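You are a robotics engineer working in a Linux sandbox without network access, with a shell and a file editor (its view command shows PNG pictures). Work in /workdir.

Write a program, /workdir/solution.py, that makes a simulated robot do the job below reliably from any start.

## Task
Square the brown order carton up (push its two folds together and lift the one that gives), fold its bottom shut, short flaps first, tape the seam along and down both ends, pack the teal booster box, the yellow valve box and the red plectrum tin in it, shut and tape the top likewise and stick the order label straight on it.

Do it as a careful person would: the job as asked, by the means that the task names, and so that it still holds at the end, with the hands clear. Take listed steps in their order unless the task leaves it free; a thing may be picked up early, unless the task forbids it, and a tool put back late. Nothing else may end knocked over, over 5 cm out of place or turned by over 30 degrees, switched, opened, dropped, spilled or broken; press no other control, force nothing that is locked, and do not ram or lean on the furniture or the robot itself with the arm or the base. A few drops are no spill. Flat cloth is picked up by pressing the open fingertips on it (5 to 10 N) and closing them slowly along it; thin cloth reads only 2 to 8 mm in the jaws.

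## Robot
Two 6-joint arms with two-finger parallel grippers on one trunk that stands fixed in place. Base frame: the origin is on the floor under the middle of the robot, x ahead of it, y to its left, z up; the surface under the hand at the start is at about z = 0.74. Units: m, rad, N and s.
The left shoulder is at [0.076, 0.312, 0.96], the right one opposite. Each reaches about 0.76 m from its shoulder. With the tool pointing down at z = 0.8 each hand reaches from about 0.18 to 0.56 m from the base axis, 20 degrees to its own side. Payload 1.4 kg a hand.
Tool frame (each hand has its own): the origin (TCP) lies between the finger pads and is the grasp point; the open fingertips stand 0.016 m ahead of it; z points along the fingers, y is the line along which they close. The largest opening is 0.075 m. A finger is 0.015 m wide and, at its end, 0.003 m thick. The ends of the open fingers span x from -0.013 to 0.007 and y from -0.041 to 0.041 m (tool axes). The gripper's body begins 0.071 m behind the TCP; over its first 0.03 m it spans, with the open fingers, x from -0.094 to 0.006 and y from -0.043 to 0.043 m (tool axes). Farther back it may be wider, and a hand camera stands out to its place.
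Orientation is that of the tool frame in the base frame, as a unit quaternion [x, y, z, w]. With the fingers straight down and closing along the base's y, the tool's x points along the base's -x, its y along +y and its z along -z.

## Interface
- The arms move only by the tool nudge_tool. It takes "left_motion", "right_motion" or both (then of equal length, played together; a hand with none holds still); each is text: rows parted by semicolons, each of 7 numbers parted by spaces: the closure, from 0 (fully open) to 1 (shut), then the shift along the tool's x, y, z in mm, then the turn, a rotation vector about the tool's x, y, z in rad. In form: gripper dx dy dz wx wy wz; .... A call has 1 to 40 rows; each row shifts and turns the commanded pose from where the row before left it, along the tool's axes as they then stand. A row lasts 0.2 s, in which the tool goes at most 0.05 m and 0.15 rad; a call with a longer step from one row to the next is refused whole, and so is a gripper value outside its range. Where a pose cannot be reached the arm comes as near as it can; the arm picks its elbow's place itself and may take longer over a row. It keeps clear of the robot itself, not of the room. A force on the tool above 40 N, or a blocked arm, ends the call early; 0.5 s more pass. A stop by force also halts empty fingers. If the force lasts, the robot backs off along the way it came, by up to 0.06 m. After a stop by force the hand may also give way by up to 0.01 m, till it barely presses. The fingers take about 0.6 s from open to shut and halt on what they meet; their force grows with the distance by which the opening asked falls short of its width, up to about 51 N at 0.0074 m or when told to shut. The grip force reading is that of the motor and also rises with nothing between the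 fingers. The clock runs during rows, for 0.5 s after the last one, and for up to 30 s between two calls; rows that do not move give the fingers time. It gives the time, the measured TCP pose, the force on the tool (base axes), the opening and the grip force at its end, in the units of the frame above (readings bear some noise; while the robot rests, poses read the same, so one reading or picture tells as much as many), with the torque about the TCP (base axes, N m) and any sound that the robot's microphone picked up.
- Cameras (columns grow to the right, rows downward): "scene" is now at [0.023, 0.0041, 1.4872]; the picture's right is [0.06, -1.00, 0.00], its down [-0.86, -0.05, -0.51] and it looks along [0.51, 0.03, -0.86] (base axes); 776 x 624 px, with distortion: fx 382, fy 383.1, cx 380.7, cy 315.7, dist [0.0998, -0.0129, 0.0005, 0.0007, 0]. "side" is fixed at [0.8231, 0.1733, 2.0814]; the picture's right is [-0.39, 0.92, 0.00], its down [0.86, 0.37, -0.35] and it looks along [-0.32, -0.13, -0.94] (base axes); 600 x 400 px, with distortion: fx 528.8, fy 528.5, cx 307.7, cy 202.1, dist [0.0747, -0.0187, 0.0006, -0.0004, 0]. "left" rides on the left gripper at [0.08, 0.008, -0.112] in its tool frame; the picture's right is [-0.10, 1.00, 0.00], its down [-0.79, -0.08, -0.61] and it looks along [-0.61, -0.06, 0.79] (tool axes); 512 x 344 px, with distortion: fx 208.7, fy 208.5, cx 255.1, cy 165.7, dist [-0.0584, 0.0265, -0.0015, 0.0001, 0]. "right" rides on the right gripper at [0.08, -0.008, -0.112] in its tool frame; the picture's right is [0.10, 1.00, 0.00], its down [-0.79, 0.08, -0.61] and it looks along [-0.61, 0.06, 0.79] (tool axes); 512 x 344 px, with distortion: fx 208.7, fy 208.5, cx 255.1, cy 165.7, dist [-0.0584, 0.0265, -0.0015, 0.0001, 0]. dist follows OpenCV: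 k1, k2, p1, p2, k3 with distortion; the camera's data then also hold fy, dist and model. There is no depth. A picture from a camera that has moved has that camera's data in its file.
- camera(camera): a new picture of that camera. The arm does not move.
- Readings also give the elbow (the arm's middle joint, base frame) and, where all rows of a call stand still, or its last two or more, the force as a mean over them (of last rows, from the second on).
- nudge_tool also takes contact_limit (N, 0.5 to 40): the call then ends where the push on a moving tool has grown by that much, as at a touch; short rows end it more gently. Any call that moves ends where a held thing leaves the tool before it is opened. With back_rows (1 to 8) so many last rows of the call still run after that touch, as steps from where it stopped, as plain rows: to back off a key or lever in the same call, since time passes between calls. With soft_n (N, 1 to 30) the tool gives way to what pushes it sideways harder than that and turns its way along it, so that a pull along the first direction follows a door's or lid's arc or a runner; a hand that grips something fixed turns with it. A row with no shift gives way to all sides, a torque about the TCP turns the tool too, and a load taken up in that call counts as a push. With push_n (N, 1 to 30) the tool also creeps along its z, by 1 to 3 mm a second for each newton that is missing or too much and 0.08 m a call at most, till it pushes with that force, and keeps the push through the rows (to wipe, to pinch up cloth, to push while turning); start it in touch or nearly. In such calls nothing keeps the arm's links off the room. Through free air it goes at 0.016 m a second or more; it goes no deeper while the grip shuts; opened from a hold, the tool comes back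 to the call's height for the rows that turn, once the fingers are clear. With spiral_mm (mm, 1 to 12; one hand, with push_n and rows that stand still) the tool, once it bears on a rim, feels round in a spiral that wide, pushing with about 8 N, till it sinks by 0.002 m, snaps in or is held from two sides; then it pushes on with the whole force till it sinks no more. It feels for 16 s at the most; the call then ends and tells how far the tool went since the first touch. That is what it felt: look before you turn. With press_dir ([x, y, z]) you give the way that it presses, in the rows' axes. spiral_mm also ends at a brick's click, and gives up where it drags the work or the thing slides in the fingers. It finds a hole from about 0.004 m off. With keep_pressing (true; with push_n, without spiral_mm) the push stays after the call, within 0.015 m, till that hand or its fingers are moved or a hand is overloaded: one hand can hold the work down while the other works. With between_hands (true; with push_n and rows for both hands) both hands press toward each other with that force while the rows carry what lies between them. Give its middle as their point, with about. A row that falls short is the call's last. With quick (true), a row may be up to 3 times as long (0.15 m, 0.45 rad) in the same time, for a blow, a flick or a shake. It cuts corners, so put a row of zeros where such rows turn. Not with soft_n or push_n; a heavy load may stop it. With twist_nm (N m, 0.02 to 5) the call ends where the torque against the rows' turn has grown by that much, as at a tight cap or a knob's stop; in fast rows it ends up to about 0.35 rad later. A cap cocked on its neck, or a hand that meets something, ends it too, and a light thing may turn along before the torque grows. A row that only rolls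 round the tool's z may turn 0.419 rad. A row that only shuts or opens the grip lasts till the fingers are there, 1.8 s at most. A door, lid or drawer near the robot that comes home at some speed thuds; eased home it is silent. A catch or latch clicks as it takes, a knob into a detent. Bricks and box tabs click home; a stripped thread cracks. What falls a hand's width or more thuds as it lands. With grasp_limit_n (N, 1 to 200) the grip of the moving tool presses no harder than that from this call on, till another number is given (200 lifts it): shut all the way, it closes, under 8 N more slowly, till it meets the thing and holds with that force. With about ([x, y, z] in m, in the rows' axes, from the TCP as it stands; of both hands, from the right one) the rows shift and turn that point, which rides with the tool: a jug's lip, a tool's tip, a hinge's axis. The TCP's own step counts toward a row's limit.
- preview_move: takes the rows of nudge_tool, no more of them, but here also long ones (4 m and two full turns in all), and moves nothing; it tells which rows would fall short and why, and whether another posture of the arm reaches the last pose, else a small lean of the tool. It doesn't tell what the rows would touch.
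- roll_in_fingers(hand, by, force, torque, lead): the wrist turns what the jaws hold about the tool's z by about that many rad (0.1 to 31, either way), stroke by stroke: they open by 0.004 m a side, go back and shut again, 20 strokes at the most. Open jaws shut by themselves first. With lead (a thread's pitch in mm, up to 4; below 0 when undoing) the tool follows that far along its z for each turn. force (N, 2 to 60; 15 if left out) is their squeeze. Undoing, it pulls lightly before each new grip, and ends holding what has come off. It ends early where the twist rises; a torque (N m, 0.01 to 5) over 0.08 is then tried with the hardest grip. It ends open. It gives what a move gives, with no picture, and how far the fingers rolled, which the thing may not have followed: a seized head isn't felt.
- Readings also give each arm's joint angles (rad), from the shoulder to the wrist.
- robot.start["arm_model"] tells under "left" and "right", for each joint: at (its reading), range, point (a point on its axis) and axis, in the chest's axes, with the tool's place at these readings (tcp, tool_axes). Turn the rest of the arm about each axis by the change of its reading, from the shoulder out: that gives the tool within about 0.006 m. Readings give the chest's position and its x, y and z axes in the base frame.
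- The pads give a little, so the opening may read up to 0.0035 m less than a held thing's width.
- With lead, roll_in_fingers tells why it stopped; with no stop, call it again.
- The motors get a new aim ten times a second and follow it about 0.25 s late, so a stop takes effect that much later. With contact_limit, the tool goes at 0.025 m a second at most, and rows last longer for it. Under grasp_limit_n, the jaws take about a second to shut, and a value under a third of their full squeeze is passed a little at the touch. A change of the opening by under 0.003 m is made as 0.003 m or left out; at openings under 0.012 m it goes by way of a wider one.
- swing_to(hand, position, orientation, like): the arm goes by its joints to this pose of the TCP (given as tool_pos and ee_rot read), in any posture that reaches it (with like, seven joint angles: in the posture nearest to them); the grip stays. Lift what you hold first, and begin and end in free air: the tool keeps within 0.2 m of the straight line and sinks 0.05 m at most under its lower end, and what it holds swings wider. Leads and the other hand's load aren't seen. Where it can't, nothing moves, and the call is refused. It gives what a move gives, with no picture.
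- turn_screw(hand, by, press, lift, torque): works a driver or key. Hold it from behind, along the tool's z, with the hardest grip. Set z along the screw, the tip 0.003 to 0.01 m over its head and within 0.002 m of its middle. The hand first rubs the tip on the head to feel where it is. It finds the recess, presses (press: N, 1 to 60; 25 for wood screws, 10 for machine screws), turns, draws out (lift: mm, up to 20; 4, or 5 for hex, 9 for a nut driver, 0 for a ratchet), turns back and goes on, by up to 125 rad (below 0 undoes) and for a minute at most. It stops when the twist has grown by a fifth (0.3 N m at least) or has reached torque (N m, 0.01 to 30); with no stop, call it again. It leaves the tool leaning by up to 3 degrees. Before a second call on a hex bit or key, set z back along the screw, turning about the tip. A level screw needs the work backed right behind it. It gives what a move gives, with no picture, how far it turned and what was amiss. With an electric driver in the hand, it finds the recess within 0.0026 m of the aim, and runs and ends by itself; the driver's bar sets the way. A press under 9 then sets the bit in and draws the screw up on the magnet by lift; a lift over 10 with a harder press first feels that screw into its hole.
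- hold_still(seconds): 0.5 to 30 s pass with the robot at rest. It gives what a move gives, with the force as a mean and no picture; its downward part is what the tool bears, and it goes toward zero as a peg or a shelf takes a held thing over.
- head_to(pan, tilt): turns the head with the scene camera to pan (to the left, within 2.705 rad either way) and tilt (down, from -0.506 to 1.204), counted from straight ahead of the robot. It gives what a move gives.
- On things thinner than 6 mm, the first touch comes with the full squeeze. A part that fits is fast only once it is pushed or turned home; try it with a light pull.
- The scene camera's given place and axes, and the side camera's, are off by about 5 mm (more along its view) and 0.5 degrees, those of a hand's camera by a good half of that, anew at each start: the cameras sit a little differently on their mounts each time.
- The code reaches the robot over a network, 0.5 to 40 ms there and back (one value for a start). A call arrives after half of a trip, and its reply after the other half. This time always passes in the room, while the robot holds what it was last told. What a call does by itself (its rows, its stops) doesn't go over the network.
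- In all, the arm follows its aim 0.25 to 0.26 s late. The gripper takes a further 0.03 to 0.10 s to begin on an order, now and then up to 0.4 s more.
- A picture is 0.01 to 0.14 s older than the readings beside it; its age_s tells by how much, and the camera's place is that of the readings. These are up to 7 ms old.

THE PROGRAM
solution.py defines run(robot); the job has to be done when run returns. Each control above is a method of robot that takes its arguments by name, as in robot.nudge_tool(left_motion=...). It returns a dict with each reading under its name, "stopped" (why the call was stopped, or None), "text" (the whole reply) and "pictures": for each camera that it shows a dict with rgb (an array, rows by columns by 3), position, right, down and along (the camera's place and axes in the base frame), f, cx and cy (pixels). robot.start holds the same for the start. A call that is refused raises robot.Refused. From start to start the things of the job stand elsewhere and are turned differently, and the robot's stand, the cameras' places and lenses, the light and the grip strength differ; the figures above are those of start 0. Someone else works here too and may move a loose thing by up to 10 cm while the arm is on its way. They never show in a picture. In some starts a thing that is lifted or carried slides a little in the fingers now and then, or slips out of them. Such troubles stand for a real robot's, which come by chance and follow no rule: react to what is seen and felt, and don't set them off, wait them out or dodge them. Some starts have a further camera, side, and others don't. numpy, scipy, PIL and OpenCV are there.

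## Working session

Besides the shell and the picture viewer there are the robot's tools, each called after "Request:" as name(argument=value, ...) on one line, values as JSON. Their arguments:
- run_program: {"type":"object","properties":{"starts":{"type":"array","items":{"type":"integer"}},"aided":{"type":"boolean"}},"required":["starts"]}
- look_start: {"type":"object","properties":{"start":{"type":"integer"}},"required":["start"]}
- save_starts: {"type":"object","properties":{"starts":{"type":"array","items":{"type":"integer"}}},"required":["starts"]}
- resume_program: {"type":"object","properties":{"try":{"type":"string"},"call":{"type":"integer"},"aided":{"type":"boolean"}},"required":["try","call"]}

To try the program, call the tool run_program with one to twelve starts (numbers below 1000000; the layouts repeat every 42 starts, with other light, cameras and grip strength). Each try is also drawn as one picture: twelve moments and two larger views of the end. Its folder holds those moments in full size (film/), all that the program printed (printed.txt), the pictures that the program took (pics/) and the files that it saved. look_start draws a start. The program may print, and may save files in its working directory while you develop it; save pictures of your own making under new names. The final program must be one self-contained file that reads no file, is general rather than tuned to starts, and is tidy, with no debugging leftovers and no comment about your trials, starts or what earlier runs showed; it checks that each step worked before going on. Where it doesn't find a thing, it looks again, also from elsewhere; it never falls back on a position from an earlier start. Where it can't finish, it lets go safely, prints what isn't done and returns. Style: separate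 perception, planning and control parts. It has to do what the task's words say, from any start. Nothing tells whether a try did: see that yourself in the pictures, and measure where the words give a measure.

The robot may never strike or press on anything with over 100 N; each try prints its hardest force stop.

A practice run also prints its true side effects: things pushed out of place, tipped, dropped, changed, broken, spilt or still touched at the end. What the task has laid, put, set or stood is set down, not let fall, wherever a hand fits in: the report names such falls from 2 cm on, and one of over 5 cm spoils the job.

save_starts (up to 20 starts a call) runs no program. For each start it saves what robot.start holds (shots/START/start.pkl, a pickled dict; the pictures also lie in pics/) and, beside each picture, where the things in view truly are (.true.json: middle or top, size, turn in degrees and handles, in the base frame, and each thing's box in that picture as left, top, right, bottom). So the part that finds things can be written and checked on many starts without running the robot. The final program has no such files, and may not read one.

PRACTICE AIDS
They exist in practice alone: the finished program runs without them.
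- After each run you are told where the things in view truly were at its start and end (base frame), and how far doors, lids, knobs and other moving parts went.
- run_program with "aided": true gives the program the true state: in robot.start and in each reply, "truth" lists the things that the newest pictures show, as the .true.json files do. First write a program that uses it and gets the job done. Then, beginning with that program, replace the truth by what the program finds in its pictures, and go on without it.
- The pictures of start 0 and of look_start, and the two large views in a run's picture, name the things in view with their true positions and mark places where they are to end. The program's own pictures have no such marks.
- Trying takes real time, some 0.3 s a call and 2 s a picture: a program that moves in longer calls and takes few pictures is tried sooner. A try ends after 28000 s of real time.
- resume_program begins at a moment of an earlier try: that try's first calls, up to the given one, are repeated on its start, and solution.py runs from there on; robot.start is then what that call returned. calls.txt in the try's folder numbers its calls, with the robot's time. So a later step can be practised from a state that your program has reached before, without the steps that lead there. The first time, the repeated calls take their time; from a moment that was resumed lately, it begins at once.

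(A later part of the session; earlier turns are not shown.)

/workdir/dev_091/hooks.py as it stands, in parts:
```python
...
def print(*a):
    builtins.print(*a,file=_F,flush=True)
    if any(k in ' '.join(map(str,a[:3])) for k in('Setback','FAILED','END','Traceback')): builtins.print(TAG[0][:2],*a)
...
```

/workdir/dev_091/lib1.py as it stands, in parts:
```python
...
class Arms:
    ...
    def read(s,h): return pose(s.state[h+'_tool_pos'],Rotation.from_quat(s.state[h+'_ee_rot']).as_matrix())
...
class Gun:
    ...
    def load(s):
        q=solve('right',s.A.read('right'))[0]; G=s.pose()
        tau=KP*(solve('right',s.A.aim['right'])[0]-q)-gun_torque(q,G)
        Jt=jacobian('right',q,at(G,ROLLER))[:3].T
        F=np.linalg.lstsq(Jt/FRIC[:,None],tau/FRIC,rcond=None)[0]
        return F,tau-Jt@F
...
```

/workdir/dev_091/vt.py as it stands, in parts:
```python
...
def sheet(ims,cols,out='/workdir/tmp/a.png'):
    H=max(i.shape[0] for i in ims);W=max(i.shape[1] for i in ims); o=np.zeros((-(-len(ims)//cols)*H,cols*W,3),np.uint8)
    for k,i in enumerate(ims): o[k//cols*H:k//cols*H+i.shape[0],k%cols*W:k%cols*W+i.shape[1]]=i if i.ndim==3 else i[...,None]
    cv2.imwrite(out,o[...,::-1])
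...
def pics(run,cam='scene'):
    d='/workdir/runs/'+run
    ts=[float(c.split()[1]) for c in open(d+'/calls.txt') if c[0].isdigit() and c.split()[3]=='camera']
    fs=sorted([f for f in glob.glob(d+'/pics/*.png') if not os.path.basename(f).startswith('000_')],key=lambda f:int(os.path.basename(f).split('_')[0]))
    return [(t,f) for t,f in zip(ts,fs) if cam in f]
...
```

Request:
run_program(starts=[1000,1001,1002,1003,1004,1005,1006,1007,1008,1009,1010,1011], aided=false)

```text
start 1000: the program ran to its end; ended at 1268 s after 908 calls; force stops 0; side effects: none; picture: runs/091_start1000/film.png
truly, at the start (base frame, m): brown order carton middle [0.49, -0.004, 0.742], turned -93.0 degrees; teal booster box middle [0.511, 0.318, 0.765], turned 115.0 degrees; brown order carton inside top [0.446, -0.001, 0.818], turned -93.0 degrees; yellow valve box middle [0.436, 0.283, 0.764], turned 115.0 degrees; red plectrum tin middle [0.362, 0.248, 0.755], turned 115.0 degrees; order label middle [0.687, -0.137, 0.815], turned -76.0 degrees; order tray middle [0.437, 0.283, 0.746], turned 115.0 degrees; brown order carton left bottom flap middle [0.407, 0.036, 0.748], turned to 0.0 degrees (shut 90.0, open 0.0); brown order carton front bottom flap middle [0.402, 0.001, 0.742], turned to 0.0 degrees (shut 90.0, open 0.0); brown order carton back bottom flap middle [0.394, -0.149, 0.751], turned to 0.0 degrees (shut 90.0, open 0.0); brown order carton left wall middle [0.492, 0.031, 0.748], turned to 2.0 degrees (shut 90.0, open 0.0); brown order carton back wall middle [0.483, -0.153, 0.751], turned to 178.0 degrees (shut 90.0, open 0.0); brown order carton left top flap middle [0.577, 0.027, 0.748], turned to 0.0 degrees (shut 90.0, open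 0.0); brown order carton front top flap middle [0.579, -0.008, 0.742], turned to 0.0 degrees (shut 90.0, open 0.0); brown order carton back top flap middle [0.572, -0.158, 0.751], turned to 0.0 degrees (shut 90.0, open 0.0); grey glazing bar middle [0.403, 0.235, 0.558], turned 0.0 degrees
truly, at the end (base frame, m): brown order carton middle [0.414, -0.043, 0.792], turned 171.0 degrees; teal booster box middle [0.399, 0.072, 0.768], turned 173.0 degrees; brown order carton inside top [0.426, 0.033, 0.748], turned 171.0 degrees; yellow valve box middle [0.369, -0.003, 0.767], turned 175.0 degrees; red plectrum tin middle [0.481, -0.011, 0.758], turned 173.0 degrees; order label middle [0.422, 0.004, 0.846], turned -99.0 degrees; cress seedling middle [0.25, -0.67, 0.913], turned 80.0 degrees; kitchen scale tare button middle [0.544, 0.595, 0.899], slid to -0.0 (shut 0.0, open 0.002); order tray middle [0.437, 0.283, 0.746], turned 115.0 degrees; red tape gun middle [0.495, -0.352, 0.769], turned -1.0 degrees; heated propagator warmth selector middle [0.45, -0.771, 0.894], turned to 0.0 degrees (shut 0.0, open 150.0)
truly, parts that move: brown order carton left bottom flap turns from 90 (shut) to 0 (open) degrees: 0 at the start, 0 to 160 on the way, 89.7 at the end; brown order carton front bottom flap turns from 90 (shut) to 0 (open) degrees: 0 at the start, -0.8 to 90.5 on the way, 90 at the end; brown order carton back bottom flap turns from 90 (shut) to 0 (open) degrees: 0 at the start, -14.1 to 90.4 on the way, 90 at the end; brown order carton left wall turns from 90 (shut) to 0 (open) degrees: 2 at the start, 2 to 135 on the way, 87.5 at the end; brown order carton back wall turns from 90 (shut) to 0 (open) degrees: 178 at the start, 45 to 178 on the way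, 92.5 at the end; brown order carton left top flap turns from 90 (shut) to 0 (open) degrees: 0 at the start, 0 to 150.7 on the way, 90.3 at the end; brown order carton front top flap turns from 90 (shut) to 0 (open) degrees: 0 at the start, -1.3 to 90.3 on the way, 90.1 at the end; brown order carton back top flap turns from 90 (shut) to 0 (open) degrees: 0 at the start, -1.5 to 90.3 on the way, 90.1 at the end
Setback at 167 s: the fingertip slipped over the fold.
The carton is packed, taped and labelled.

start 1001: the program ran to its end; ended at 1187 s after 851 calls; force stops 0; side effects: mo valve broken; picture: runs/091_start1001/film.png
truly, at the start (base frame, m): brown order carton middle [0.475, 0.09, 0.742], turned -105.0 degrees; teal booster box middle [0.348, 0.322, 0.765], turned -83.0 degrees; brown order carton inside top [0.432, 0.102, 0.818], turned -105.0 degrees; yellow valve box middle [0.43, 0.332, 0.764], turned -83.0 degrees; red plectrum tin middle [0.511, 0.342, 0.755], turned -83.0 degrees; order label middle [0.699, -0.146, 0.815], turned -73.0 degrees; brown order carton back bottom flap middle [0.35, -0.031, 0.751], turned to 0.0 degrees (shut 90.0, open 0.0); brown order carton right bottom flap middle [0.345, -0.066, 0.744], turned to -0.0 degrees (shut 90.0, open 0.0); brown order carton back wall middle [0.436, -0.055, 0.751], turned to 178.0 degrees (shut 90.0, open 0.0); brown order carton right wall middle [0.426, -0.089, 0.744], turned to 2.0 degrees (shut 90.0, open 0.0); brown order carton front bottom flap middle [0.39, 0.113, 0.742], turned to 0.0 degrees (shut 90.0, open 0.0); kitchen scale tare button middle [0.544, 0.595, 0.899], slid to -0.0 (shut 0.0, open 0.002); brown order carton left bottom flap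 middle [0.403, 0.146, 0.748], turned to 0.0 degrees (shut 90.0, open 0.0); brown order carton right top flap middle [0.508, -0.111, 0.744], turned to -0.0 degrees (shut 90.0, open 0.0); brown order carton back top flap middle [0.521, -0.078, 0.751], turned to 0.0 degrees (shut 90.0, open 0.0); brown order carton left wall middle [0.485, 0.124, 0.748], turned to 2.0 degrees (shut 90.0, open 0.0)
truly, at the end (base frame, m): brown order carton middle [0.362, -0.076, 0.792], turned 156.0 degrees; teal booster box middle [0.376, 0.039, 0.768], turned -22.0 degrees; brown order carton inside top [0.394, -0.006, 0.748], turned 156.0 degrees; yellow valve box middle [0.326, -0.025, 0.767], turned -19.0 degrees; red plectrum tin middle [0.44, -0.064, 0.758], turned 159.0 degrees; order label middle [0.383, -0.027, 0.846], turned -113.0 degrees; cress seedling middle [0.25, -0.67, 0.913], turned 80.0 degrees; order tray middle [0.429, 0.332, 0.746], turned -83.0 degrees; kitchen scale tare button middle [0.544, 0.595, 0.899], slid to -0.0 (shut 0.0, open 0.002); red tape gun middle [0.51, -0.325, 0.769], turned -4.0 degrees; heated propagator warmth selector middle [0.45, -0.771, 0.894], turned to 0.0 degrees (shut 0.0, open 150.0)
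truly, parts that move: brown order carton back bottom flap turns from 90 (shut) to 0 (open) degrees: 0 at the start, -13.9 to 90.4 on the way, 90 at the end; brown order carton right bottom flap turns from 90 (shut) to 0 (open) degrees: -0 at the start, -0 to 154.9 on the way, 89.7 at the end; brown order carton back wall turns from 90 (shut) to 0 (open) degrees: 178 at the start, 45 to 178 on the way, 92.5 at the end; brown order carton right wall turns from 90 (shut) to 0 (open) degrees: 2 at the start, 2 to 135 on the way, 87.5 at the end; brown order carton front bottom flap turns from 90 (shut) to 0 (open) degrees: 0 at the start, -1.1 to 90.4 on the way, 90 at the end; kitchen scale tare button slides from 0 (shut) to 2 (open) mm: -0 at the start, -0 to -0 on the way, -0 at the end; brown order carton left bottom flap turns from 90 (shut) to 0 (open) degrees: 0 at the start, 0 to 154.6 on the way, 89.7 at the end; brown order carton right top flap turns from 90 (shut) to 0 (open) degrees: -0 at the start, -2.4 to 130 on the way, 89.9 at the end
The carton is packed, taped and labelled.

start 1002: the program ran to its end; ended at 1182 s after 839 calls; force stops 0; side effects: none; picture: runs/091_start1002/film.png
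truly, at the start (base frame, m): brown order carton middle [0.465, 0.04, 0.742], turned -90.0 degrees; teal booster box middle [0.403, 0.3, 0.765], turned -90.0 degrees; brown order carton inside top [0.42, 0.04, 0.818], turned -90.0 degrees; yellow valve box middle [0.486, 0.3, 0.764], turned -90.0 degrees; red plectrum tin middle [0.568, 0.3, 0.755], turned -90.0 degrees; order label middle [0.669, -0.2, 0.815], turned -90.0 degrees; brown order carton back bottom flap middle [0.376, -0.11, 0.751], turned to 0.0 degrees (shut 90.0, open 0.0); brown order carton right bottom flap middle [0.38, -0.145, 0.744], turned to -0.0 degrees (shut 90.0, open 0.0); kitchen scale tare button middle [0.544, 0.595, 0.899], slid to -0.0 (shut 0.0, open 0.002); brown order carton front bottom flap middle [0.376, 0.04, 0.742], turned to 0.0 degrees (shut 90.0, open 0.0); brown order carton left bottom flap middle [0.38, 0.075, 0.748], turned to 0.0 degrees (shut 90.0, open 0.0); brown order carton back wall middle [0.465, -0.11, 0.751], turned to 178.0 degrees (shut 90.0, open 0.0); brown order carton right wall middle [0.465, -0.145, 0.744], turned to 2.0 degrees (shut 90.0, open 0.0); brown order carton left wall middle [0.465, 0.075, 0.748], turned to 2.0 degrees (shut 90.0, open 0.0); kitchen scale middle [0.63, 0.65, 0.889], turned -90.0 degrees; brown order carton back top flap middle [0.554, -0.11, 0.751], turned to 0.0 degrees (shut 90.0, open 0.0)
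truly, at the end (base frame, m): brown order carton middle [0.412, -0.06, 0.792], turned 167.0 degrees; teal booster box middle [0.41, 0.059, 0.767], turned -10.0 degrees; brown order carton inside top [0.429, 0.015, 0.748], turned 167.0 degrees; yellow valve box middle [0.372, -0.018, 0.767], turned -12.0 degrees; red plectrum tin middle [0.485, -0.033, 0.758], turned 170.0 degrees; order label middle [0.423, -0.011, 0.846], turned -102.0 degrees; cress seedling middle [0.25, -0.67, 0.913], turned 80.0 degrees; kitchen scale tare button middle [0.544, 0.595, 0.899], slid to -0.0 (shut 0.0, open 0.002); red tape gun middle [0.495, -0.351, 0.769], turned -1.0 degrees; order tray middle [0.485, 0.3, 0.746], turned -90.0 degrees; heated propagator warmth selector middle [0.45, -0.771, 0.894], turned to 0.0 degrees (shut 0.0, open 150.0)
truly, parts that move: brown order carton back bottom flap turns from 90 (shut) to 0 (open) degrees: 0 at the start, -13.5 to 90.4 on the way, 90 at the end; brown order carton right bottom flap turns from 90 (shut) to 0 (open) degrees: -0 at the start, -0 to 155 on the way, 89.7 at the end; kitchen scale tare button slides from 0 (shut) to 2 (open) mm: -0 at the start, -0 to -0 on the way, -0 at the end; brown order carton front bottom flap turns from 90 (shut) to 0 (open) degrees: 0 at the start, -1.4 to 90.4 on the way, 90 at the end; brown order carton left bottom flap turns from 90 (shut) to 0 (open) degrees: 0 at the start, 0 to 151.2 on the way, 89.7 at the end; brown order carton back wall turns from 90 (shut) to 0 (open) degrees: 178 at the start, 45 to 178 on the way, 92.4 at the end; brown order carton right wall turns from 90 (shut) to 0 (open) degrees: 2 at the start, 2 to 135 on the way, 87.6 at the end; brown order carton left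 wall turns from 90 (shut) to 0 (open) degrees: 2 at the start, 2 to 135 on the way, 87.6 at the end
The carton is packed, taped and labelled.

start 1003: the program ran to its end; ended at 1212 s after 882 calls; force stops 0; side effects: none; picture: runs/091_start1003/film.png
truly, at the start (base frame, m): brown order carton middle [0.494, 0.037, 0.742], turned -106.0 degrees; teal booster box middle [0.403, 0.3, 0.765], turned -90.0 degrees; brown order carton inside top [0.451, 0.05, 0.818], turned -106.0 degrees; yellow valve box middle [0.486, 0.3, 0.764], turned -90.0 degrees; red plectrum tin middle [0.568, 0.3, 0.755], turned -90.0 degrees; order label middle [0.645, -0.162, 0.815], turned -95.0 degrees; cress seedling middle [0.25, -0.67, 0.913], turned 80.0 degrees; red tape gun middle [0.503, -0.325, 0.769], turned -2.0 degrees; heated propagator warmth selector middle [0.45, -0.771, 0.894], turned to 0.0 degrees (shut 0.0, open 150.0); heated propagator lamp switch middle [0.53, -0.764, 0.885], turned to -0.0 degrees (shut 0.0, open 48.0); kitchen scale tare button middle [0.544, 0.595, 0.899], slid to -0.0 (shut 0.0, open 0.002); brown order carton right wall middle [0.441, -0.14, 0.744], turned to 2.0 degrees (shut 90.0, open 0.0); brown order carton right top flap middle [0.523, -0.164, 0.744], turned to -0.0 degrees (shut 90.0, open 0.0); brown order carton right bottom flap middle [0.36, -0.116, 0.744], turned to -0.0 degrees (shut 90.0, open 0.0); brown order carton back wall middle [0.451, -0.106, 0.751], turned to 178.0 degrees (shut 90.0, open 0.0); brown order carton back top flap middle [0.537, -0.132, 0.751], turned to 0.0 degrees (shut 90.0, open 0.0)
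truly, at the end (base frame, m): brown order carton middle [0.438, -0.024, 0.792], turned 171.0 degrees; teal booster box middle [0.433, 0.096, 0.767], turned -4.0 degrees; brown order carton inside top [0.451, 0.052, 0.748], turned 171.0 degrees; yellow valve box middle [0.404, 0.012, 0.767], turned -3.0 degrees; red plectrum tin middle [0.509, 0.008, 0.758], turned 172.0 degrees; order label middle [0.447, 0.024, 0.846], turned -99.0 degrees; cress seedling middle [0.25, -0.67, 0.913], turned 80.0 degrees; moisture meter middle [-0.081, -0.668, 0.873], turned 170.0 degrees; kitchen scale tare button middle [0.544, 0.595, 0.899], slid to -0.0 (shut 0.0, open 0.002); red tape gun middle [0.5, -0.326, 0.769], turned -3.0 degrees; order tray middle [0.511, 0.299, 0.746], turned -88.0 degrees; heated propagator warmth selector middle [0.45, -0.771, 0.894], turned to 0.0 degrees (shut 0.0, open 150.0); brown order carton right top flap middle [0.375, 0.066, 0.839], turned to 89.9 degrees (shut 90.0, open 0.0); brown order carton back wall middle [0.457, 0.129, 0.792], turned to 92.6 degrees (shut 90.0, open 0.0); brown order carton right wall middle [0.337, 0.071, 0.792], turned to 87.4 degrees (shut 90.0, open 0.0); brown order carton back top flap middle [0.451, 0.091, 0.843], turned to 90.1 degrees (shut 90.0, open 0.0)
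truly, parts that move: heated propagator warmth selector turns from 0 (shut) to 150 (open) degrees: 0 at the start, 0 to 0 on the way, 0 at the end; heated propagator lamp switch turns from 0 (shut) to 48 (open) degrees: -0 at the start, -0 to -0 on the way, -0 at the end; kitchen scale tare button slides from 0 (shut) to 2 (open) mm: -0 at the start, -0 to -0 on the way, -0 at the end; brown order carton right wall turns from 90 (shut) to 0 (open) degrees: 2 at the start, 2 to 92.2 on the way, 87.4 at the end; brown order carton right top flap turns from 90 (shut) to 0 (open) degrees: -0 at the start, -0.1 to 129.2 on the way, 89.9 at the end; brown order carton right bottom flap turns from 90 (shut) to 0 (open) degrees: -0 at the start, -0 to 158.9 on the way, 89.7 at the end; brown order carton back wall turns from 90 (shut) to 0 (open) degrees: 178 at the start, 45 to 178 on the way, 92.6 at the end; brown order carton back top flap turns from 90 (shut) to 0 (open) degrees: 0 at the start, -0.7 to 90.3 on the way, 90.1 at the end
Setback at 727 s: the hand missed the red plectrum tin.
The carton is packed, taped and labelled.

start 1004: the program ran to its end; ended at 1187 s after 861 calls; force stops 0; side effects: none; picture: runs/091_start1004/film.png
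truly, at the start (base frame, m): brown order carton middle [0.435, 0.057, 0.742], turned -110.0 degrees; teal booster box middle [0.403, 0.35, 0.765], turned -90.0 degrees; brown order carton inside top [0.393, 0.072, 0.818], turned -110.0 degrees; yellow valve box middle [0.486, 0.35, 0.764], turned -90.0 degrees; red plectrum tin middle [0.568, 0.35, 0.755], turned -90.0 degrees; order label middle [0.708, -0.127, 0.815], turned -86.0 degrees; brown order carton back bottom flap middle [0.3, -0.053, 0.751], turned to 0.0 degrees (shut 90.0, open 0.0); brown order carton right bottom flap middle [0.292, -0.088, 0.744], turned to -0.0 degrees (shut 90.0, open 0.0); brown order carton back wall middle [0.384, -0.084, 0.751], turned to 178.0 degrees (shut 90.0, open 0.0); order tray middle [0.485, 0.35, 0.746], turned -90.0 degrees; brown order carton front bottom flap middle [0.352, 0.087, 0.742], turned to 0.0 degrees (shut 90.0, open 0.0); brown order carton back top flap middle [0.467, -0.115, 0.751], turned to 0.0 degrees (shut 90.0, open 0.0); brown order carton left bottom flap middle [0.368, 0.119, 0.748], turned to 0.0 degrees (shut 90.0, open 0.0); brown order carton left wall middle [0.447, 0.09, 0.748], turned to 2.0 degrees (shut 90.0, open 0.0); brown order carton front top flap middle [0.519, 0.026, 0.742], turned to 0.0 degrees (shut 90.0, open 0.0); brown order carton left top flap middle [0.527, 0.06, 0.748], turned to 0.0 degrees (shut 90.0, open 0.0)
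truly, at the end (base frame, m): brown order carton middle [0.362, -0.059, 0.792], turned 159.0 degrees; teal booster box middle [0.376, 0.056, 0.767], turned -20.0 degrees; brown order carton inside top [0.39, 0.013, 0.748], turned 159.0 degrees; yellow valve box middle [0.331, -0.012, 0.767], turned -18.0 degrees; red plectrum tin middle [0.438, -0.043, 0.758], turned 160.0 degrees; order label middle [0.38, -0.011, 0.846], turned -111.0 degrees; cress seedling middle [0.25, -0.62, 0.913], turned 80.0 degrees; heated propagator warmth selector middle [0.45, -0.721, 0.894], turned to 0.0 degrees (shut 0.0, open 150.0); order tray middle [0.485, 0.35, 0.746], turned -90.0 degrees; kitchen scale tare button middle [0.544, 0.645, 0.899], slid to -0.0 (shut 0.0, open 0.002); red tape gun middle [0.508, -0.277, 0.769], turned 0.0 degrees; heated propagator lamp switch middle [0.53, -0.714, 0.885], turned to -0.0 degrees (shut 0.0, open 48.0)
truly, parts that move: brown order carton back bottom flap turns from 90 (shut) to 0 (open) degrees: 0 at the start, -15.7 to 90.3 on the way, 90 at the end; brown order carton right bottom flap turns from 90 (shut) to 0 (open) degrees: -0 at the start, -0 to 152.6 on the way, 89.7 at the end; brown order carton back wall turns from 90 (shut) to 0 (open) degrees: 178 at the start, 45 to 178 on the way, 92.5 at the end; brown order carton front bottom flap turns from 90 (shut) to 0 (open) degrees: 0 at the start, -1 to 90.4 on the way, 90 at the end; brown order carton back top flap turns from 90 (shut) to 0 (open) degrees: 0 at the start, -0.8 to 90.3 on the way, 90 at the end; brown order carton left bottom flap turns from 90 (shut) to 0 (open) degrees: 0 at the start, 0 to 151.2 on the way, 89.7 at the end; brown order carton left wall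 turns from 90 (shut) to 0 (open) degrees: 2 at the start, 2 to 135 on the way, 87.5 at the end; brown order carton front top flap turns from 90 (shut) to 0 (open) degrees: 0 at the start, -1.3 to 90.3 on the way, 90.2 at the end
The carton is packed, taped and labelled.

start 1005: the program ran to its end; ended at 1265 s after 933 calls; force stops 0; side effects: none; picture: runs/091_start1005/film.png
truly, at the start (base frame, m): brown order carton middle [0.439, -0.002, 0.742], turned -105.0 degrees; teal booster box middle [0.449, 0.248, 0.765], turned 67.0 degrees; brown order carton inside top [0.396, 0.01, 0.818], turned -105.0 degrees; yellow valve box middle [0.373, 0.28, 0.764], turned 67.0 degrees; red plectrum tin middle [0.298, 0.313, 0.755], turned 67.0 degrees; order label middle [0.646, -0.166, 0.815], turned -117.0 degrees; brown order carton back bottom flap middle [0.314, -0.124, 0.751], turned to 0.0 degrees (shut 90.0, open 0.0); order tray middle [0.374, 0.28, 0.746], turned 67.0 degrees; brown order carton right bottom flap middle [0.309, -0.159, 0.744], turned to -0.0 degrees (shut 90.0, open 0.0); brown order carton back wall middle [0.4, -0.147, 0.751], turned to 178.0 degrees (shut 90.0, open 0.0); brown order carton front bottom flap middle [0.353, 0.021, 0.742], turned to 0.0 degrees (shut 90.0, open 0.0); brown order carton left bottom flap middle [0.366, 0.054, 0.748], turned to 0.0 degrees (shut 90.0, open 0.0); brown order carton left wall middle [0.448, 0.032, 0.748], turned to 2.0 degrees (shut 90.0, open 0.0); brown order carton back top flap middle [0.486, -0.17, 0.751], turned to 0.0 degrees (shut 90.0, open 0.0); brown order carton front top flap middle [0.525, -0.025, 0.742], turned to 0.0 degrees (shut 90.0, open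 0.0); brown order carton left top flap middle [0.53, 0.01, 0.748], turned to 0.0 degrees (shut 90.0, open 0.0)
truly, at the end (base frame, m): brown order carton middle [0.319, -0.074, 0.792], turned 158.0 degrees; teal booster box middle [0.335, 0.04, 0.767], turned 158.0 degrees; brown order carton inside top [0.348, -0.003, 0.748], turned 158.0 degrees; yellow valve box middle [0.286, -0.026, 0.767], turned 160.0 degrees; red plectrum tin middle [0.395, -0.061, 0.758], turned -21.0 degrees; order label middle [0.329, -0.032, 0.846], turned -112.0 degrees; cress seedling middle [0.2, -0.67, 0.913], turned 80.0 degrees; kitchen scale tare button middle [0.494, 0.595, 0.899], slid to -0.0 (shut 0.0, open 0.002); order tray middle [0.374, 0.28, 0.746], turned 67.0 degrees; red tape gun middle [0.458, -0.358, 0.769], turned -1.0 degrees; moisture meter middle [-0.131, -0.668, 0.873], turned 170.0 degrees; heated propagator warmth selector middle [0.4, -0.771, 0.894], turned to 0.0 degrees (shut 0.0, open 150.0); kitchen scale middle [0.58, 0.65, 0.889], turned -90.0 degrees; heated propagator lamp switch middle [0.48, -0.764, 0.885], turned to -0.0 degrees (shut 0.0, open 48.0)
truly, parts that move: brown order carton back bottom flap turns from 90 (shut) to 0 (open) degrees: 0 at the start, -12.2 to 90.3 on the way, 90 at the end; brown order carton right bottom flap turns from 90 (shut) to 0 (open) degrees: -0 at the start, -0 to 150.9 on the way, 89.7 at the end; brown order carton back wall turns from 90 (shut) to 0 (open) degrees: 178 at the start, 45 to 178 on the way, 92 at the end; brown order carton front bottom flap turns from 90 (shut) to 0 (open) degrees: 0 at the start, -1.2 to 90.4 on the way, 90 at the end; brown order carton left bottom flap turns from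 90 (shut) to 0 (open) degrees: 0 at the start, 0 to 152.1 on the way, 89.7 at the end; brown order carton left wall turns from 90 (shut) to 0 (open) degrees: 2 at the start, 2 to 135 on the way, 88 at the end; brown order carton back top flap turns from 90 (shut) to 0 (open) degrees: 0 at the start, -3 to 90.3 on the way, 90.1 at the end; brown order carton front top flap turns from 90 (shut) to 0 (open) degrees: 0 at the start, -1.5 to 90.3 on the way, 90.2 at the end
Setback at 158 s: the fingertip slipped over the fold.
Setback at 205 s: the fingertip slipped over the fold.
The carton is packed, taped and labelled.

start 1006: the program ran to its end; ended at 1273 s after 940 calls; force stops 0; side effects: none; picture: runs/091_start1006/film.png
truly, at the start (base frame, m): brown order carton middle [0.436, 0.033, 0.742], turned -82.0 degrees; teal booster box middle [0.384, 0.265, 0.765], turned -95.0 degrees; brown order carton inside top [0.392, 0.026, 0.818], turned -82.0 degrees; yellow valve box middle [0.467, 0.258, 0.764], turned -95.0 degrees; red plectrum tin middle [0.549, 0.251, 0.755], turned -95.0 degrees; order label middle [0.69, -0.168, 0.815], turned -80.0 degrees; order tray middle [0.466, 0.258, 0.746], turned -95.0 degrees; brown order carton back bottom flap middle [0.37, -0.128, 0.751], turned to 0.0 degrees (shut 90.0, open 0.0); brown order carton front bottom flap middle [0.348, 0.02, 0.742], turned to 0.0 degrees (shut 90.0, open 0.0); brown order carton left bottom flap middle [0.347, 0.055, 0.748], turned to 0.0 degrees (shut 90.0, open 0.0); brown order carton right bottom flap middle [0.379, -0.162, 0.744], turned to -0.0 degrees (shut 90.0, open 0.0); brown order carton left wall middle [0.431, 0.068, 0.748], turned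 to 2.0 degrees (shut 90.0, open 0.0); brown order carton back wall middle [0.458, -0.115, 0.751], turned to 178.0 degrees (shut 90.0, open 0.0); brown order carton left top flap middle [0.515, 0.08, 0.748], turned to 0.0 degrees (shut 90.0, open 0.0); brown order carton right wall middle [0.463, -0.15, 0.744], turned to 2.0 degrees (shut 90.0, open 0.0); brown order carton front top flap middle [0.524, 0.046, 0.742], turned to 0.0 degrees (shut 90.0, open 0.0)
truly, at the end (base frame, m): brown order carton middle [0.412, -0.06, 0.792], turned 167.0 degrees; teal booster box middle [0.411, 0.06, 0.767], turned -10.0 degrees; brown order carton inside top [0.429, 0.015, 0.748], turned 167.0 degrees; yellow valve box middle [0.368, -0.016, 0.767], turned -9.0 degrees; red plectrum tin middle [0.485, -0.032, 0.758], turned 170.0 degrees; order label middle [0.42, -0.012, 0.846], turned -103.0 degrees; cress seedling middle [0.25, -0.67, 0.913], turned 80.0 degrees; kitchen scale tare button middle [0.544, 0.595, 0.899], slid to -0.0 (shut 0.0, open 0.002); red tape gun middle [0.491, -0.348, 0.769], turned -1.0 degrees; order tray middle [0.466, 0.258, 0.746], turned -95.0 degrees; heated propagator warmth selector middle [0.45, -0.771, 0.894], turned to 0.0 degrees (shut 0.0, open 150.0)
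truly, parts that move: brown order carton back bottom flap turns from 90 (shut) to 0 (open) degrees: 0 at the start, -14 to 90.4 on the way, 90 at the end; brown order carton front bottom flap turns from 90 (shut) to 0 (open) degrees: 0 at the start, -0.7 to 90.4 on the way, 90 at the end; brown order carton left bottom flap turns from 90 (shut) to 0 (open) degrees: 0 at the start, 0 to 153.2 on the way, 89.7 at the end; brown order carton right bottom flap turns from 90 (shut) to 0 (open) degrees: -0 at the start, -0 to 153.1 on the way, 89.7 at the end; brown order carton left wall turns from 90 (shut) to 0 (open) degrees: 2 at the start, 2 to 135 on the way, 87.5 at the end; brown order carton back wall turns from 90 (shut) to 0 (open) degrees: 178 at the start, 45 to 178 on the way, 92.5 at the end; brown order carton left top flap turns from 90 (shut) to 0 (open) degrees: 0 at the start, 0 to 148.3 on the way, 89.9 at the end; brown order carton right wall turns from 90 (shut) to 0 (open) degrees: 2 at the start, 2 to 135 on the way, 87.5 at the end
Setback at 161 s: the fingertip slipped over the fold.
Setback at 1013 s: stopped in row 7 (right hand): the held thing left the tool; the commanded pose is now the measured one.
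The carton is packed, taped and labelled.

start 1007: the program ran to its end; ended at 1140 s after 822 calls; force stops 1, the hardest at 40 N; side effects: mo tray was pushed out of place; picture: runs/091_start1007/film.png
truly, at the start (base frame, m): brown order carton middle [0.53, 0.091, 0.742], turned -96.0 degrees; teal booster box middle [0.47, 0.311, 0.765], turned -60.0 degrees; brown order carton inside top [0.485, 0.095, 0.818], turned -96.0 degrees; yellow valve box middle [0.542, 0.351, 0.764], turned -60.0 degrees; red plectrum tin middle [0.613, 0.392, 0.755], turned -60.0 degrees; order label middle [0.762, -0.123, 0.815], turned -105.0 degrees; brown order carton back bottom flap middle [0.425, -0.049, 0.751], turned to 0.0 degrees (shut 90.0, open 0.0); brown order carton right bottom flap middle [0.425, -0.084, 0.744], turned to -0.0 degrees (shut 90.0, open 0.0); brown order carton front bottom flap middle [0.442, 0.1, 0.742], turned to 0.0 degrees (shut 90.0, open 0.0); brown order carton left bottom flap middle [0.449, 0.135, 0.748], turned to 0.0 degrees (shut 90.0, open 0.0); brown order carton back wall middle [0.514, -0.058, 0.751], turned to 178.0 degrees (shut 90.0, open 0.0); brown order carton left wall middle [0.534, 0.126, 0.748], turned to 2.0 degrees (shut 90.0, open 0.0); brown order carton back top flap middle [0.602, -0.068, 0.751], turned to 0.0 degrees (shut 90.0, open 0.0); brown order carton front top flap middle [0.618, 0.081, 0.742], turned to 0.0 degrees (shut 90.0, open 0.0); brown order carton left top flap middle [0.618, 0.116, 0.748], turned to 0.0 degrees (shut 90.0, open 0.0)
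truly, at the end (base frame, m): brown order carton middle [0.458, -0.001, 0.792], turned 159.0 degrees; teal booster box middle [0.477, 0.112, 0.767], turned 159.0 degrees; brown order carton inside top [0.485, 0.07, 0.748], turned 159.0 degrees; yellow valve box middle [0.419, 0.047, 0.767], turned -17.0 degrees; red plectrum tin middle [0.685, 0.437, 0.755], turned -50.0 degrees; order label middle [0.762, -0.123, 0.815], turned -105.0 degrees; cress seedling middle [0.35, -0.62, 0.913], turned 80.0 degrees; moisture meter middle [0.019, -0.618, 0.873], turned 170.0 degrees; brown order carton right top flap middle [0.377, 0.111, 0.877], turned to -0.2 degrees (shut 90.0, open 0.0); brown order carton right wall middle [0.378, 0.111, 0.792], turned to 87.5 degrees (shut 90.0, open 0.0); brown order carton back top flap middle [0.506, 0.144, 0.881], turned to 0.8 degrees (shut 90.0, open 0.0); heated propagator warmth selector middle [0.55, -0.721, 0.894], turned to 0.0 degrees (shut 0.0, open 150.0)
truly, parts that move: brown order carton back bottom flap turns from 90 (shut) to 0 (open) degrees: 0 at the start, -12.8 to 90.4 on the way, 90.1 at the end; brown order carton right bottom flap turns from 90 (shut) to 0 (open) degrees: -0 at the start, -0 to 156.6 on the way, 89.9 at the end; brown order carton front bottom flap turns from 90 (shut) to 0 (open) degrees: 0 at the start, -1.4 to 90.5 on the way, 90.3 at the end; brown order carton left bottom flap turns from 90 (shut) to 0 (open) degrees: 0 at the start, 0 to 162.4 on the way, 94 at the end; brown order carton back wall turns from 90 (shut) to 0 (open) degrees: 178 at the start, 45 to 178 on the way, 92.5 at the end; brown order carton left wall turns from 90 (shut) to 0 (open) degrees: 2 at the start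, 2 to 135 on the way, 87.5 at the end; brown order carton back top flap turns from 90 (shut) to 0 (open) degrees: 0 at the start, -0.4 to 3.9 on the way, 0.8 at the end; brown order carton front top flap turns from 90 (shut) to 0 (open) degrees: 0 at the start, -2 to 4.3 on the way, -0.6 at the end
Setback at 506 s: stopped in row 6 (right hand): the held thing left the tool; the commanded pose is now the measured one.
Setback at 872 s: the hand missed the red plectrum tin.
Setback at 904 s: the hand missed the red plectrum tin.
Setback at 939 s: stopped in row 2 (left hand): the arm was blocked (hand on something outside); the commanded pose is now the measured one.
Setback at 972 s: stopped in row 2 (left hand): the arm was blocked (hand on something outside); the commanded pose is now the measured one.
Setback at 1004 s: stopped in row 2 (left hand): the arm was blocked (hand on something outside); the commanded pose is now the measured one.
Setback at 1035 s: stopped in row 2 (left hand): the arm was blocked (hand on something outside); the commanded pose is now the measured one.
Setback at 1069 s: stopped in row 2 (left hand): the arm was blocked (hand on something outside); the commanded pose is now the measured one.
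Setback at 1103 s: stopped in row 2 (left hand): the arm was blocked (hand on something outside); the commanded pose is now the measured one.
Stopped: stopped in row 2 (left hand): the arm was blocked (hand on something outside); the commanded pose is now the measured one. Not done: packing the red plectrum tin; folding the short flaps of the top; folding the long flaps of the top; taping the top; putting the tape gun back; sticking the label on.

start 1008: the program ran to its end; ended at 1183 s after 865 calls; force stops 0; side effects: none; picture: runs/091_start1008/film.png
truly, at the start (base frame, m): brown order carton middle [0.438, -0.044, 0.742], turned -98.0 degrees; teal booster box middle [0.525, 0.277, 0.765], turned 96.0 degrees; brown order carton inside top [0.394, -0.038, 0.818], turned -98.0 degrees; yellow valve box middle [0.443, 0.269, 0.764], turned 96.0 degrees; red plectrum tin middle [0.361, 0.261, 0.755], turned 96.0 degrees; order label middle [0.623, -0.19, 0.815], turned -95.0 degrees; brown order carton back bottom flap middle [0.33, -0.181, 0.751], turned to 0.0 degrees (shut 90.0, open 0.0); brown order carton front bottom flap middle [0.35, -0.032, 0.742], turned to 0.0 degrees (shut 90.0, open 0.0); brown order carton back wall middle [0.418, -0.192, 0.751], turned to 178.0 degrees (shut 90.0, open 0.0); brown order carton left bottom flap middle [0.359, 0.002, 0.748], turned to 0.0 degrees (shut 90.0, open 0.0); kitchen scale tare button middle [0.494, 0.545, 0.899], slid to -0.0 (shut 0.0, open 0.002); brown order carton left wall middle [0.443, -0.009, 0.748], turned to 2.0 degrees (shut 90.0, open 0.0); brown order carton back top flap middle [0.507, -0.204, 0.751], turned to 0.0 degrees (shut 90.0, open 0.0); brown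 order carton front top flap middle [0.526, -0.056, 0.742], turned to 0.0 degrees (shut 90.0, open 0.0); brown order carton left top flap middle [0.527, -0.02, 0.748], turned to 0.0 degrees (shut 90.0, open 0.0); kitchen scale middle [0.58, 0.6, 0.889], turned -90.0 degrees
truly, at the end (base frame, m): brown order carton middle [0.41, -0.043, 0.792], turned 169.0 degrees; teal booster box middle [0.399, 0.075, 0.768], turned 167.0 degrees; brown order carton inside top [0.425, 0.033, 0.748], turned 169.0 degrees; yellow valve box middle [0.366, 0.0, 0.767], turned 170.0 degrees; red plectrum tin middle [0.479, -0.016, 0.758], turned -7.0 degrees; order label middle [0.419, 0.001, 0.845], turned -101.0 degrees; cress seedling middle [0.2, -0.72, 0.913], turned 80.0 degrees; kitchen scale tare button middle [0.494, 0.545, 0.899], slid to -0.0 (shut 0.0, open 0.002); red tape gun middle [0.458, -0.391, 0.769], turned 0.0 degrees; order tray middle [0.444, 0.269, 0.746], turned 96.0 degrees; kitchen scale middle [0.58, 0.6, 0.889], turned -90.0 degrees; heated propagator warmth selector middle [0.4, -0.821, 0.894], turned to 0.0 degrees (shut 0.0, open 150.0)
truly, parts that move: brown order carton back bottom flap turns from 90 (shut) to 0 (open) degrees: 0 at the start, -14.8 to 90.4 on the way, 90 at the end; brown order carton front bottom flap turns from 90 (shut) to 0 (open) degrees: 0 at the start, -1.2 to 90.4 on the way, 90 at the end; brown order carton back wall turns from 90 (shut) to 0 (open) degrees: 178 at the start, 45 to 178 on the way, 92.6 at the end; brown order carton left bottom flap turns from 90 (shut) to 0 (open) degrees: 0 at the start, 0 to 157.5 on the way, 89.7 at the end; kitchen scale tare button slides from 0 (shut) to 2 (open) mm: -0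 at the start, -0 to -0 on the way, -0 at the end; brown order carton left wall turns from 90 (shut) to 0 (open) degrees: 2 at the start, 2 to 135 on the way, 87.4 at the end; brown order carton back top flap turns from 90 (shut) to 0 (open) degrees: 0 at the start, -1.5 to 90.3 on the way, 89.8 at the end; brown order carton front top flap turns from 90 (shut) to 0 (open) degrees: 0 at the start, -1 to 90.4 on the way, 90.1 at the end
The carton is packed, taped and labelled.

start 1009: the program ran to its end; ended at 1267 s after 928 calls; force stops 0; side effects: none; picture: runs/091_start1009/film.png
truly, at the start (base frame, m): brown order carton middle [0.419, -0.077, 0.742], turned -69.0 degrees; teal booster box middle [0.578, 0.142, 0.765], turned 70.0 degrees; brown order carton inside top [0.377, -0.093, 0.818], turned -69.0 degrees; yellow valve box middle [0.5, 0.171, 0.764], turned 70.0 degrees; red plectrum tin middle [0.423, 0.2, 0.755], turned 70.0 degrees; order label middle [0.694, -0.252, 0.815], turned -67.0 degrees; brown order carton front bottom flap middle [0.336, -0.109, 0.742], turned to 0.0 degrees (shut 90.0, open 0.0); brown order carton left bottom flap middle [0.327, -0.075, 0.748], turned to 0.0 degrees (shut 90.0, open 0.0); brown order carton back bottom flap middle [0.39, -0.249, 0.751], turned to 0.0 degrees (shut 90.0, open 0.0); brown order carton left wall middle [0.406, -0.044, 0.748], turned to 2.0 degrees (shut 90.0, open 0.0); order tray middle [0.501, 0.171, 0.746], turned 70.0 degrees; brown order carton right bottom flap middle [0.407, -0.28, 0.744], turned to -0.0 degrees (shut 90.0, open 0.0); brown order carton back wall middle [0.473, -0.217, 0.751], turned to 178.0 degrees (shut 90.0, open 0.0);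 brown order carton left top flap middle [0.485, -0.013, 0.748], turned to 0.0 degrees (shut 90.0, open 0.0); brown order carton right wall middle [0.486, -0.25, 0.744], turned to 2.0 degrees (shut 90.0, open 0.0); brown order carton front top flap middle [0.502, -0.045, 0.742], turned to 0.0 degrees (shut 90.0, open 0.0)
truly, at the end (base frame, m): brown order carton middle [0.388, -0.128, 0.792], turned 155.0 degrees; teal booster box middle [0.392, -0.021, 0.768], turned 159.0 degrees; brown order carton inside top [0.42, -0.059, 0.748], turned 155.0 degrees; yellow valve box middle [0.348, -0.076, 0.767], turned 159.0 degrees; red plectrum tin middle [0.465, -0.116, 0.758], turned -23.0 degrees; order label middle [0.406, -0.087, 0.846], turned -113.0 degrees; cress seedling middle [0.25, -0.77, 0.913], turned 80.0 degrees; kitchen scale tare button middle [0.544, 0.495, 0.899], slid to -0.0 (shut 0.0, open 0.002); red tape gun middle [0.504, -0.423, 0.769], turned 1.0 degrees; brown order carton front top flap middle [0.404, -0.094, 0.843], turned to 90.2 degrees (shut 90.0, open 0.0); kitchen scale middle [0.63, 0.55, 0.889], turned -90.0 degrees
truly, parts that move: brown order carton front bottom flap turns from 90 (shut) to 0 (open) degrees: 0 at the start, -1.2 to 90.4 on the way, 90 at the end; brown order carton left bottom flap turns from 90 (shut) to 0 (open) degrees: 0 at the start, 0 to 155.5 on the way, 89.7 at the end; brown order carton back bottom flap turns from 90 (shut) to 0 (open) degrees: 0 at the start, -16.2 to 90.5 on the way, 90 at the end; brown order carton left wall turns from 90 (shut) to 0 (open) degrees: 2 at the start, 2 to 135 on the way, 87.5 at the end; brown order carton right bottom flap turns from 90 (shut) to 0 (open)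 degrees: -0 at the start, -0 to 159.6 on the way, 89.7 at the end; brown order carton back wall turns from 90 (shut) to 0 (open) degrees: 178 at the start, 45 to 178 on the way, 92.5 at the end; brown order carton left top flap turns from 90 (shut) to 0 (open) degrees: 0 at the start, 0 to 155.3 on the way, 93.1 at the end; brown order carton right wall turns from 90 (shut) to 0 (open) degrees: 2 at the start, 2 to 135 on the way, 87.5 at the end
Setback at 158 s: the fingertip slipped over the fold.
The carton is packed, taped and labelled.

start 1010: the program ran to its end; ended at 1328 s after 1000 calls; force stops 0; side effects: none; picture: runs/091_start1010/film.png
truly, at the start (base frame, m): brown order carton middle [0.429, 0.063, 0.742], turned -86.0 degrees; teal booster box middle [0.451, 0.294, 0.765], turned 81.0 degrees; brown order carton inside top [0.384, 0.06, 0.818], turned -86.0 degrees; yellow valve box middle [0.369, 0.307, 0.764], turned 81.0 degrees; red plectrum tin middle [0.288, 0.32, 0.755], turned 81.0 degrees; order label middle [0.622, -0.152, 0.815], turned -88.0 degrees; brown order carton back bottom flap middle [0.35, -0.092, 0.751], turned to 0.0 degrees (shut 90.0, open 0.0); brown order carton front bottom flap middle [0.34, 0.057, 0.742], turned to 0.0 degrees (shut 90.0, open 0.0); brown order carton left bottom flap middle [0.342, 0.093, 0.748], turned to 0.0 degrees (shut 90.0, open 0.0); brown order carton back wall middle [0.439, -0.086, 0.751], turned to 178.0 degrees (shut 90.0, open 0.0); order tray middle [0.37, 0.307, 0.746], turned 81.0 degrees; brown order carton left wall middle [0.427, 0.098, 0.748], turned to 2.0 degrees (shut 90.0, open 0.0); brown order carton back top flap middle [0.528, -0.08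, 0.751], turned to 0.0 degrees (shut 90.0, open 0.0); brown order carton front top flap middle [0.518, 0.069, 0.742], turned to 0.0 degrees (shut 90.0, open 0.0); brown order carton left top flap middle [0.511, 0.104, 0.748], turned to 0.0 degrees (shut 90.0, open 0.0); red tape gun middle [0.446, -0.3, 0.769], turned 0.0 degrees
truly, at the end (base frame, m): brown order carton middle [0.404, -0.023, 0.792], turned 166.0 degrees; teal booster box middle [0.398, 0.098, 0.768], turned 171.0 degrees; brown order carton inside top [0.423, 0.051, 0.748], turned 166.0 degrees; yellow valve box middle [0.359, 0.022, 0.767], turned 169.0 degrees; red plectrum tin middle [0.476, 0.002, 0.758], turned -15.0 degrees; order label middle [0.406, 0.027, 0.846], turned -104.0 degrees; cress seedling middle [0.2, -0.62, 0.913], turned 80.0 degrees; order tray middle [0.377, 0.307, 0.746], turned 81.0 degrees; heated propagator warmth selector middle [0.4, -0.721, 0.894], turned to 0.0 degrees (shut 0.0, open 150.0); kitchen scale tare button middle [0.494, 0.645, 0.899], slid to -0.0 (shut 0.0, open 0.002); moisture meter middle [-0.131, -0.618, 0.873], turned 170.0 degrees; red tape gun middle [0.443, -0.298, 0.769], turned 1.0 degrees; heated propagator lamp switch middle [0.48, -0.714, 0.885], turned to -0.0 degrees (shut 0.0, open 48.0); brown order carton right top flap middle [0.348, 0.072, 0.839], turned to 89.9 degrees (shut 90.0, open 0.0); brown order carton right wall middle [0.311, 0.08, 0.792], turned to 87.5 degrees (shut 90.0, open 0.0); brown order carton back top flap middle [0.426, 0.09, 0.843], turned to 89.6 degrees (shut 90.0, open 0.0)
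truly, parts that move: brown order carton back bottom flap turns from 90 (shut) to 0 (open) degrees: 0 at the start, -15.4 to 90.5 on the way, 90 at the end; brown order carton front bottom flap turns from 90 (shut) to 0 (open) degrees: 0 at the start, -1.1 to 90.4 on the way, 90 at the end; brown order carton left bottom flap turns from 90 (shut) to 0 (open) degrees: 0 at the start, 0 to 153.1 on the way, 89.7 at the end; brown order carton back wall turns from 90 (shut) to 0 (open) degrees: 178 at the start, 45 to 178 on the way, 92.5 at the end; brown order carton left wall turns from 90 (shut) to 0 (open) degrees: 2 at the start, 2 to 135 on the way, 87.5 at the end; brown order carton back top flap turns from 90 (shut) to 0 (open) degrees: 0 at the start, -1.4 to 90.3 on the way, 89.6 at the end; brown order carton front top flap turns from 90 (shut) to 0 (open) degrees: 0 at the start, -1.9 to 90.4 on the way, 90.2 at the end; brown order carton left top flap turns from 90 (shut) to 0 (open) degrees: 0 at the start, 0 to 154.7 on the way, 92.6 at the end
Setback at 156 s: the fingertip slipped over the fold.
Setback at 206 s: the fingertip slipped over the fold.
Setback at 258 s: the fingertip slipped over the fold.
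The carton is packed, taped and labelled.

start 1011: the program ran to its end; ended at 1140 s after 843 calls; force stops 0; side effects: none; picture: runs/091_start1011/film.png
truly, at the start (base frame, m): brown order carton middle [0.385, 0.058, 0.742], turned -97.0 degrees; teal booster box middle [0.318, 0.26, 0.765], turned -21.0 degrees; brown order carton inside top [0.34, 0.063, 0.818], turned -97.0 degrees; yellow valve box middle [0.348, 0.337, 0.764], turned -21.0 degrees; red plectrum tin middle [0.378, 0.413, 0.755], turned -21.0 degrees; order label middle [0.618, -0.114, 0.815], turned -111.0 degrees; order tray middle [0.348, 0.336, 0.746], turned -21.0 degrees; cress seedling middle [0.2, -0.62, 0.913], turned 80.0 degrees; red tape gun middle [0.446, -0.3, 0.769], turned 0.0 degrees; brown order carton left bottom flap middle [0.304, 0.102, 0.748], turned to 0.0 degrees (shut 90.0, open 0.0); brown order carton left wall middle [0.389, 0.093, 0.748], turned to 2.0 degrees (shut 90.0, open 0.0); brown order carton front bottom flap middle [0.296, 0.068, 0.742], turned to 0.0 degrees (shut 90.0, open 0.0); heated propagator warmth selector middle [0.4, -0.721, 0.894], turned to 0.0 degrees (shut 0.0, open 150.0); brown order carton left top flap middle [0.473, 0.083, 0.748], turned to 0.0 degrees (shut 90.0, open 0.0); brown order carton right wall middle [0.363, -0.126, 0.744], turned to 2.0 degrees (shut 90.0, open 0.0); brown order carton right bottom flap middle [0.279, -0.116, 0.744], turned to -0.0 degrees (shut 90.0, open 0.0)
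truly, at the end (base frame, m): brown order carton middle [0.404, 0.032, 0.792], turned -169.0 degrees; teal booster box middle [0.35, 0.137, 0.767], turned 12.0 degrees; brown order carton inside top [0.389, 0.107, 0.748], turned -169.0 degrees; yellow valve box middle [0.35, 0.053, 0.767], turned 15.0 degrees; red plectrum tin middle [0.458, 0.085, 0.758], turned 13.0 degrees; order label middle [0.394, 0.081, 0.846], turned -79.0 degrees; cress seedling middle [0.2, -0.62, 0.913], turned 80.0 degrees; order tray middle [0.348, 0.336, 0.746], turned -21.0 degrees; heated propagator warmth selector middle [0.4, -0.721, 0.894], turned to 0.0 degrees (shut 0.0, open 150.0); kitchen scale tare button middle [0.494, 0.645, 0.899], slid to -0.0 (shut 0.0, open 0.002); brown order carton back wall middle [0.368, 0.181, 0.792], turned to 92.6 degrees (shut 90.0, open 0.0); red tape gun middle [0.44, -0.302, 0.769], turned 0.0 degrees; brown order carton back top flap middle [0.375, 0.144, 0.843], turned to 90.0 degrees (shut 90.0, open 0.0); heated propagator lamp switch middle [0.48, -0.714, 0.885], turned to -0.0 degrees (shut 0.0, open 48.0); brown order carton right top flap middle [0.313, 0.094, 0.839], turned to 89.9 degrees (shut 90.0, open 0.0); brown order carton right wall middle [0.276, 0.085, 0.792], turned to 87.4 degrees (shut 90.0, open 0.0)
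truly, parts that move: brown order carton left bottom flap turns from 90 (shut) to 0 (open) degrees: 0 at the start, 0 to 160.9 on the way, 89.7 at the end; brown order carton left wall turns from 90 (shut) to 0 (open) degrees: 2 at the start, 2 to 135 on the way, 87.4 at the end; brown order carton front bottom flap turns from 90 (shut) to 0 (open) degrees: 0 at the start, -0.8 to 90.5 on the way, 90 at the end; heated propagator warmth selector turns from 0 (shut) to 150 (open) degrees: 0 at the start, 0 to 0 on the way, 0 at the end; brown order carton left top flap turns from 90 (shut) to 0 (open) degrees: 0 at the start, 0 to 152.7 on the way, 91.5 at the end; brown order carton right wall turns from 90 (shut) to 0 (open) degrees: 2 at the start, 2 to 92.2 on the way, 87.4 at the end; brown order carton right bottom flap turns from 90 (shut) to 0 (open) degrees: -0 at the start, -0 to 153.4 on the way, 89.8 at the end; kitchen scale tare button slides from 0 (shut) to 2 (open) mm: -0 at the start, -0 to -0 on the way, -0 at the end
The carton is packed, taped and labelled.
```

```bash
cd /workdir; ls runs/091_start1001; head -5 runs/091_start1001/calls.txt | cut -c1-300; cat runs/091_start1001/printed.txt; python3 - <<'E'
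import pickle,glob,numpy as np
for f in sorted(glob.glob('/workdir/runs/08[56]_start*/log.pkl')+glob.glob('/workdir/runs/090_start*/log.pkl')):
    L=[l for l in pickle.load(open(f,'rb')) if 'goal' in l and 'valve' in l['step']]
    if L: print(f.split('/')[-2][-7:],max(l['state']['left_grasp_force'] for l in L),end='; ')
E
```

```text
calls.txt
film
film.png
pics
printed.txt
solution.py
1 0.2 s preview_move
2 4.3 s nudge_tool
3 5.5 s head_to
4 5.6 s camera
5 5.8 s camera
The carton is packed, taped and labelled.
start10 56.5; start11 56.9; start12 56.2; start17 50.3; start20 55.8; start31 50.1; _start4 58.7; _start6 54.3; _start8 58.6; _start9 58.1; _start0 52.0; start10 56.6; start14 50.3; start15 58.0; start16 53.4; start18 60.8; start19 53.6; start21 60.4; start22 54.0; start23 53.4; start41 57.7; start25 55.4; start26 52.8; start27 53.6; start29 54.8; start30 53.4; start32 55.0; start33 57.6; start34 51.9; start35 53.5; start36 49.8; start37 53.4; start38 54.9; 
```

```bash
cd /workdir; cat > tmp/t34.py <<'E'
exec(open('/workdir/dev/vt.py').read())
ims=[]
for run,t0 in (('091_start1007',820),('091_start1003',690)):
    P=[p for p in pics(run,'left') if p[0]>t0][:4]; print([p[0] for p in P])
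    ims+=[cv2.resize(load(f)['rgb'],None,fx=.7,fy=.7,interpolation=cv2.INTER_AREA) for t,f in P]
sheet(ims,4)
E
python3 tmp/t34.py; grep -n "tin" runs/08[356]_start41/detail.txt | cut -c1-200 | head -20; grep -h "packing \[" runs/08[356]_start41/detail.txt | tail -4
```

```text
[823.7, 843.0, 868.0, 900.4]
[699.5, 723.6, 756.8, 775.5]
runs/086_start41/detail.txt:226:9:packing the red plectrum tin 899.7 real 1838
runs/086_start41/detail.txt:262:FAILED 9:packing the red plectrum tin the thing is out of view
   packing [0.458 0.039] -11.4411 25 (np.int64(-1), np.int64(18), np.int64(-21)) 2.9789
   packing [0.459 0.038] -11.4276 25 (np.int64(-1), np.int64(18), np.int64(-21)) 3.0021
   packing [0.459 0.038] -11.4123 25 (np.int64(-1), np.int64(18), np.int64(-21)) 2.997
   packing [0.459 0.038] -11.3961 25 (np.int64(-1), np.int64(15), np.int64(-21)) 3.0773
```

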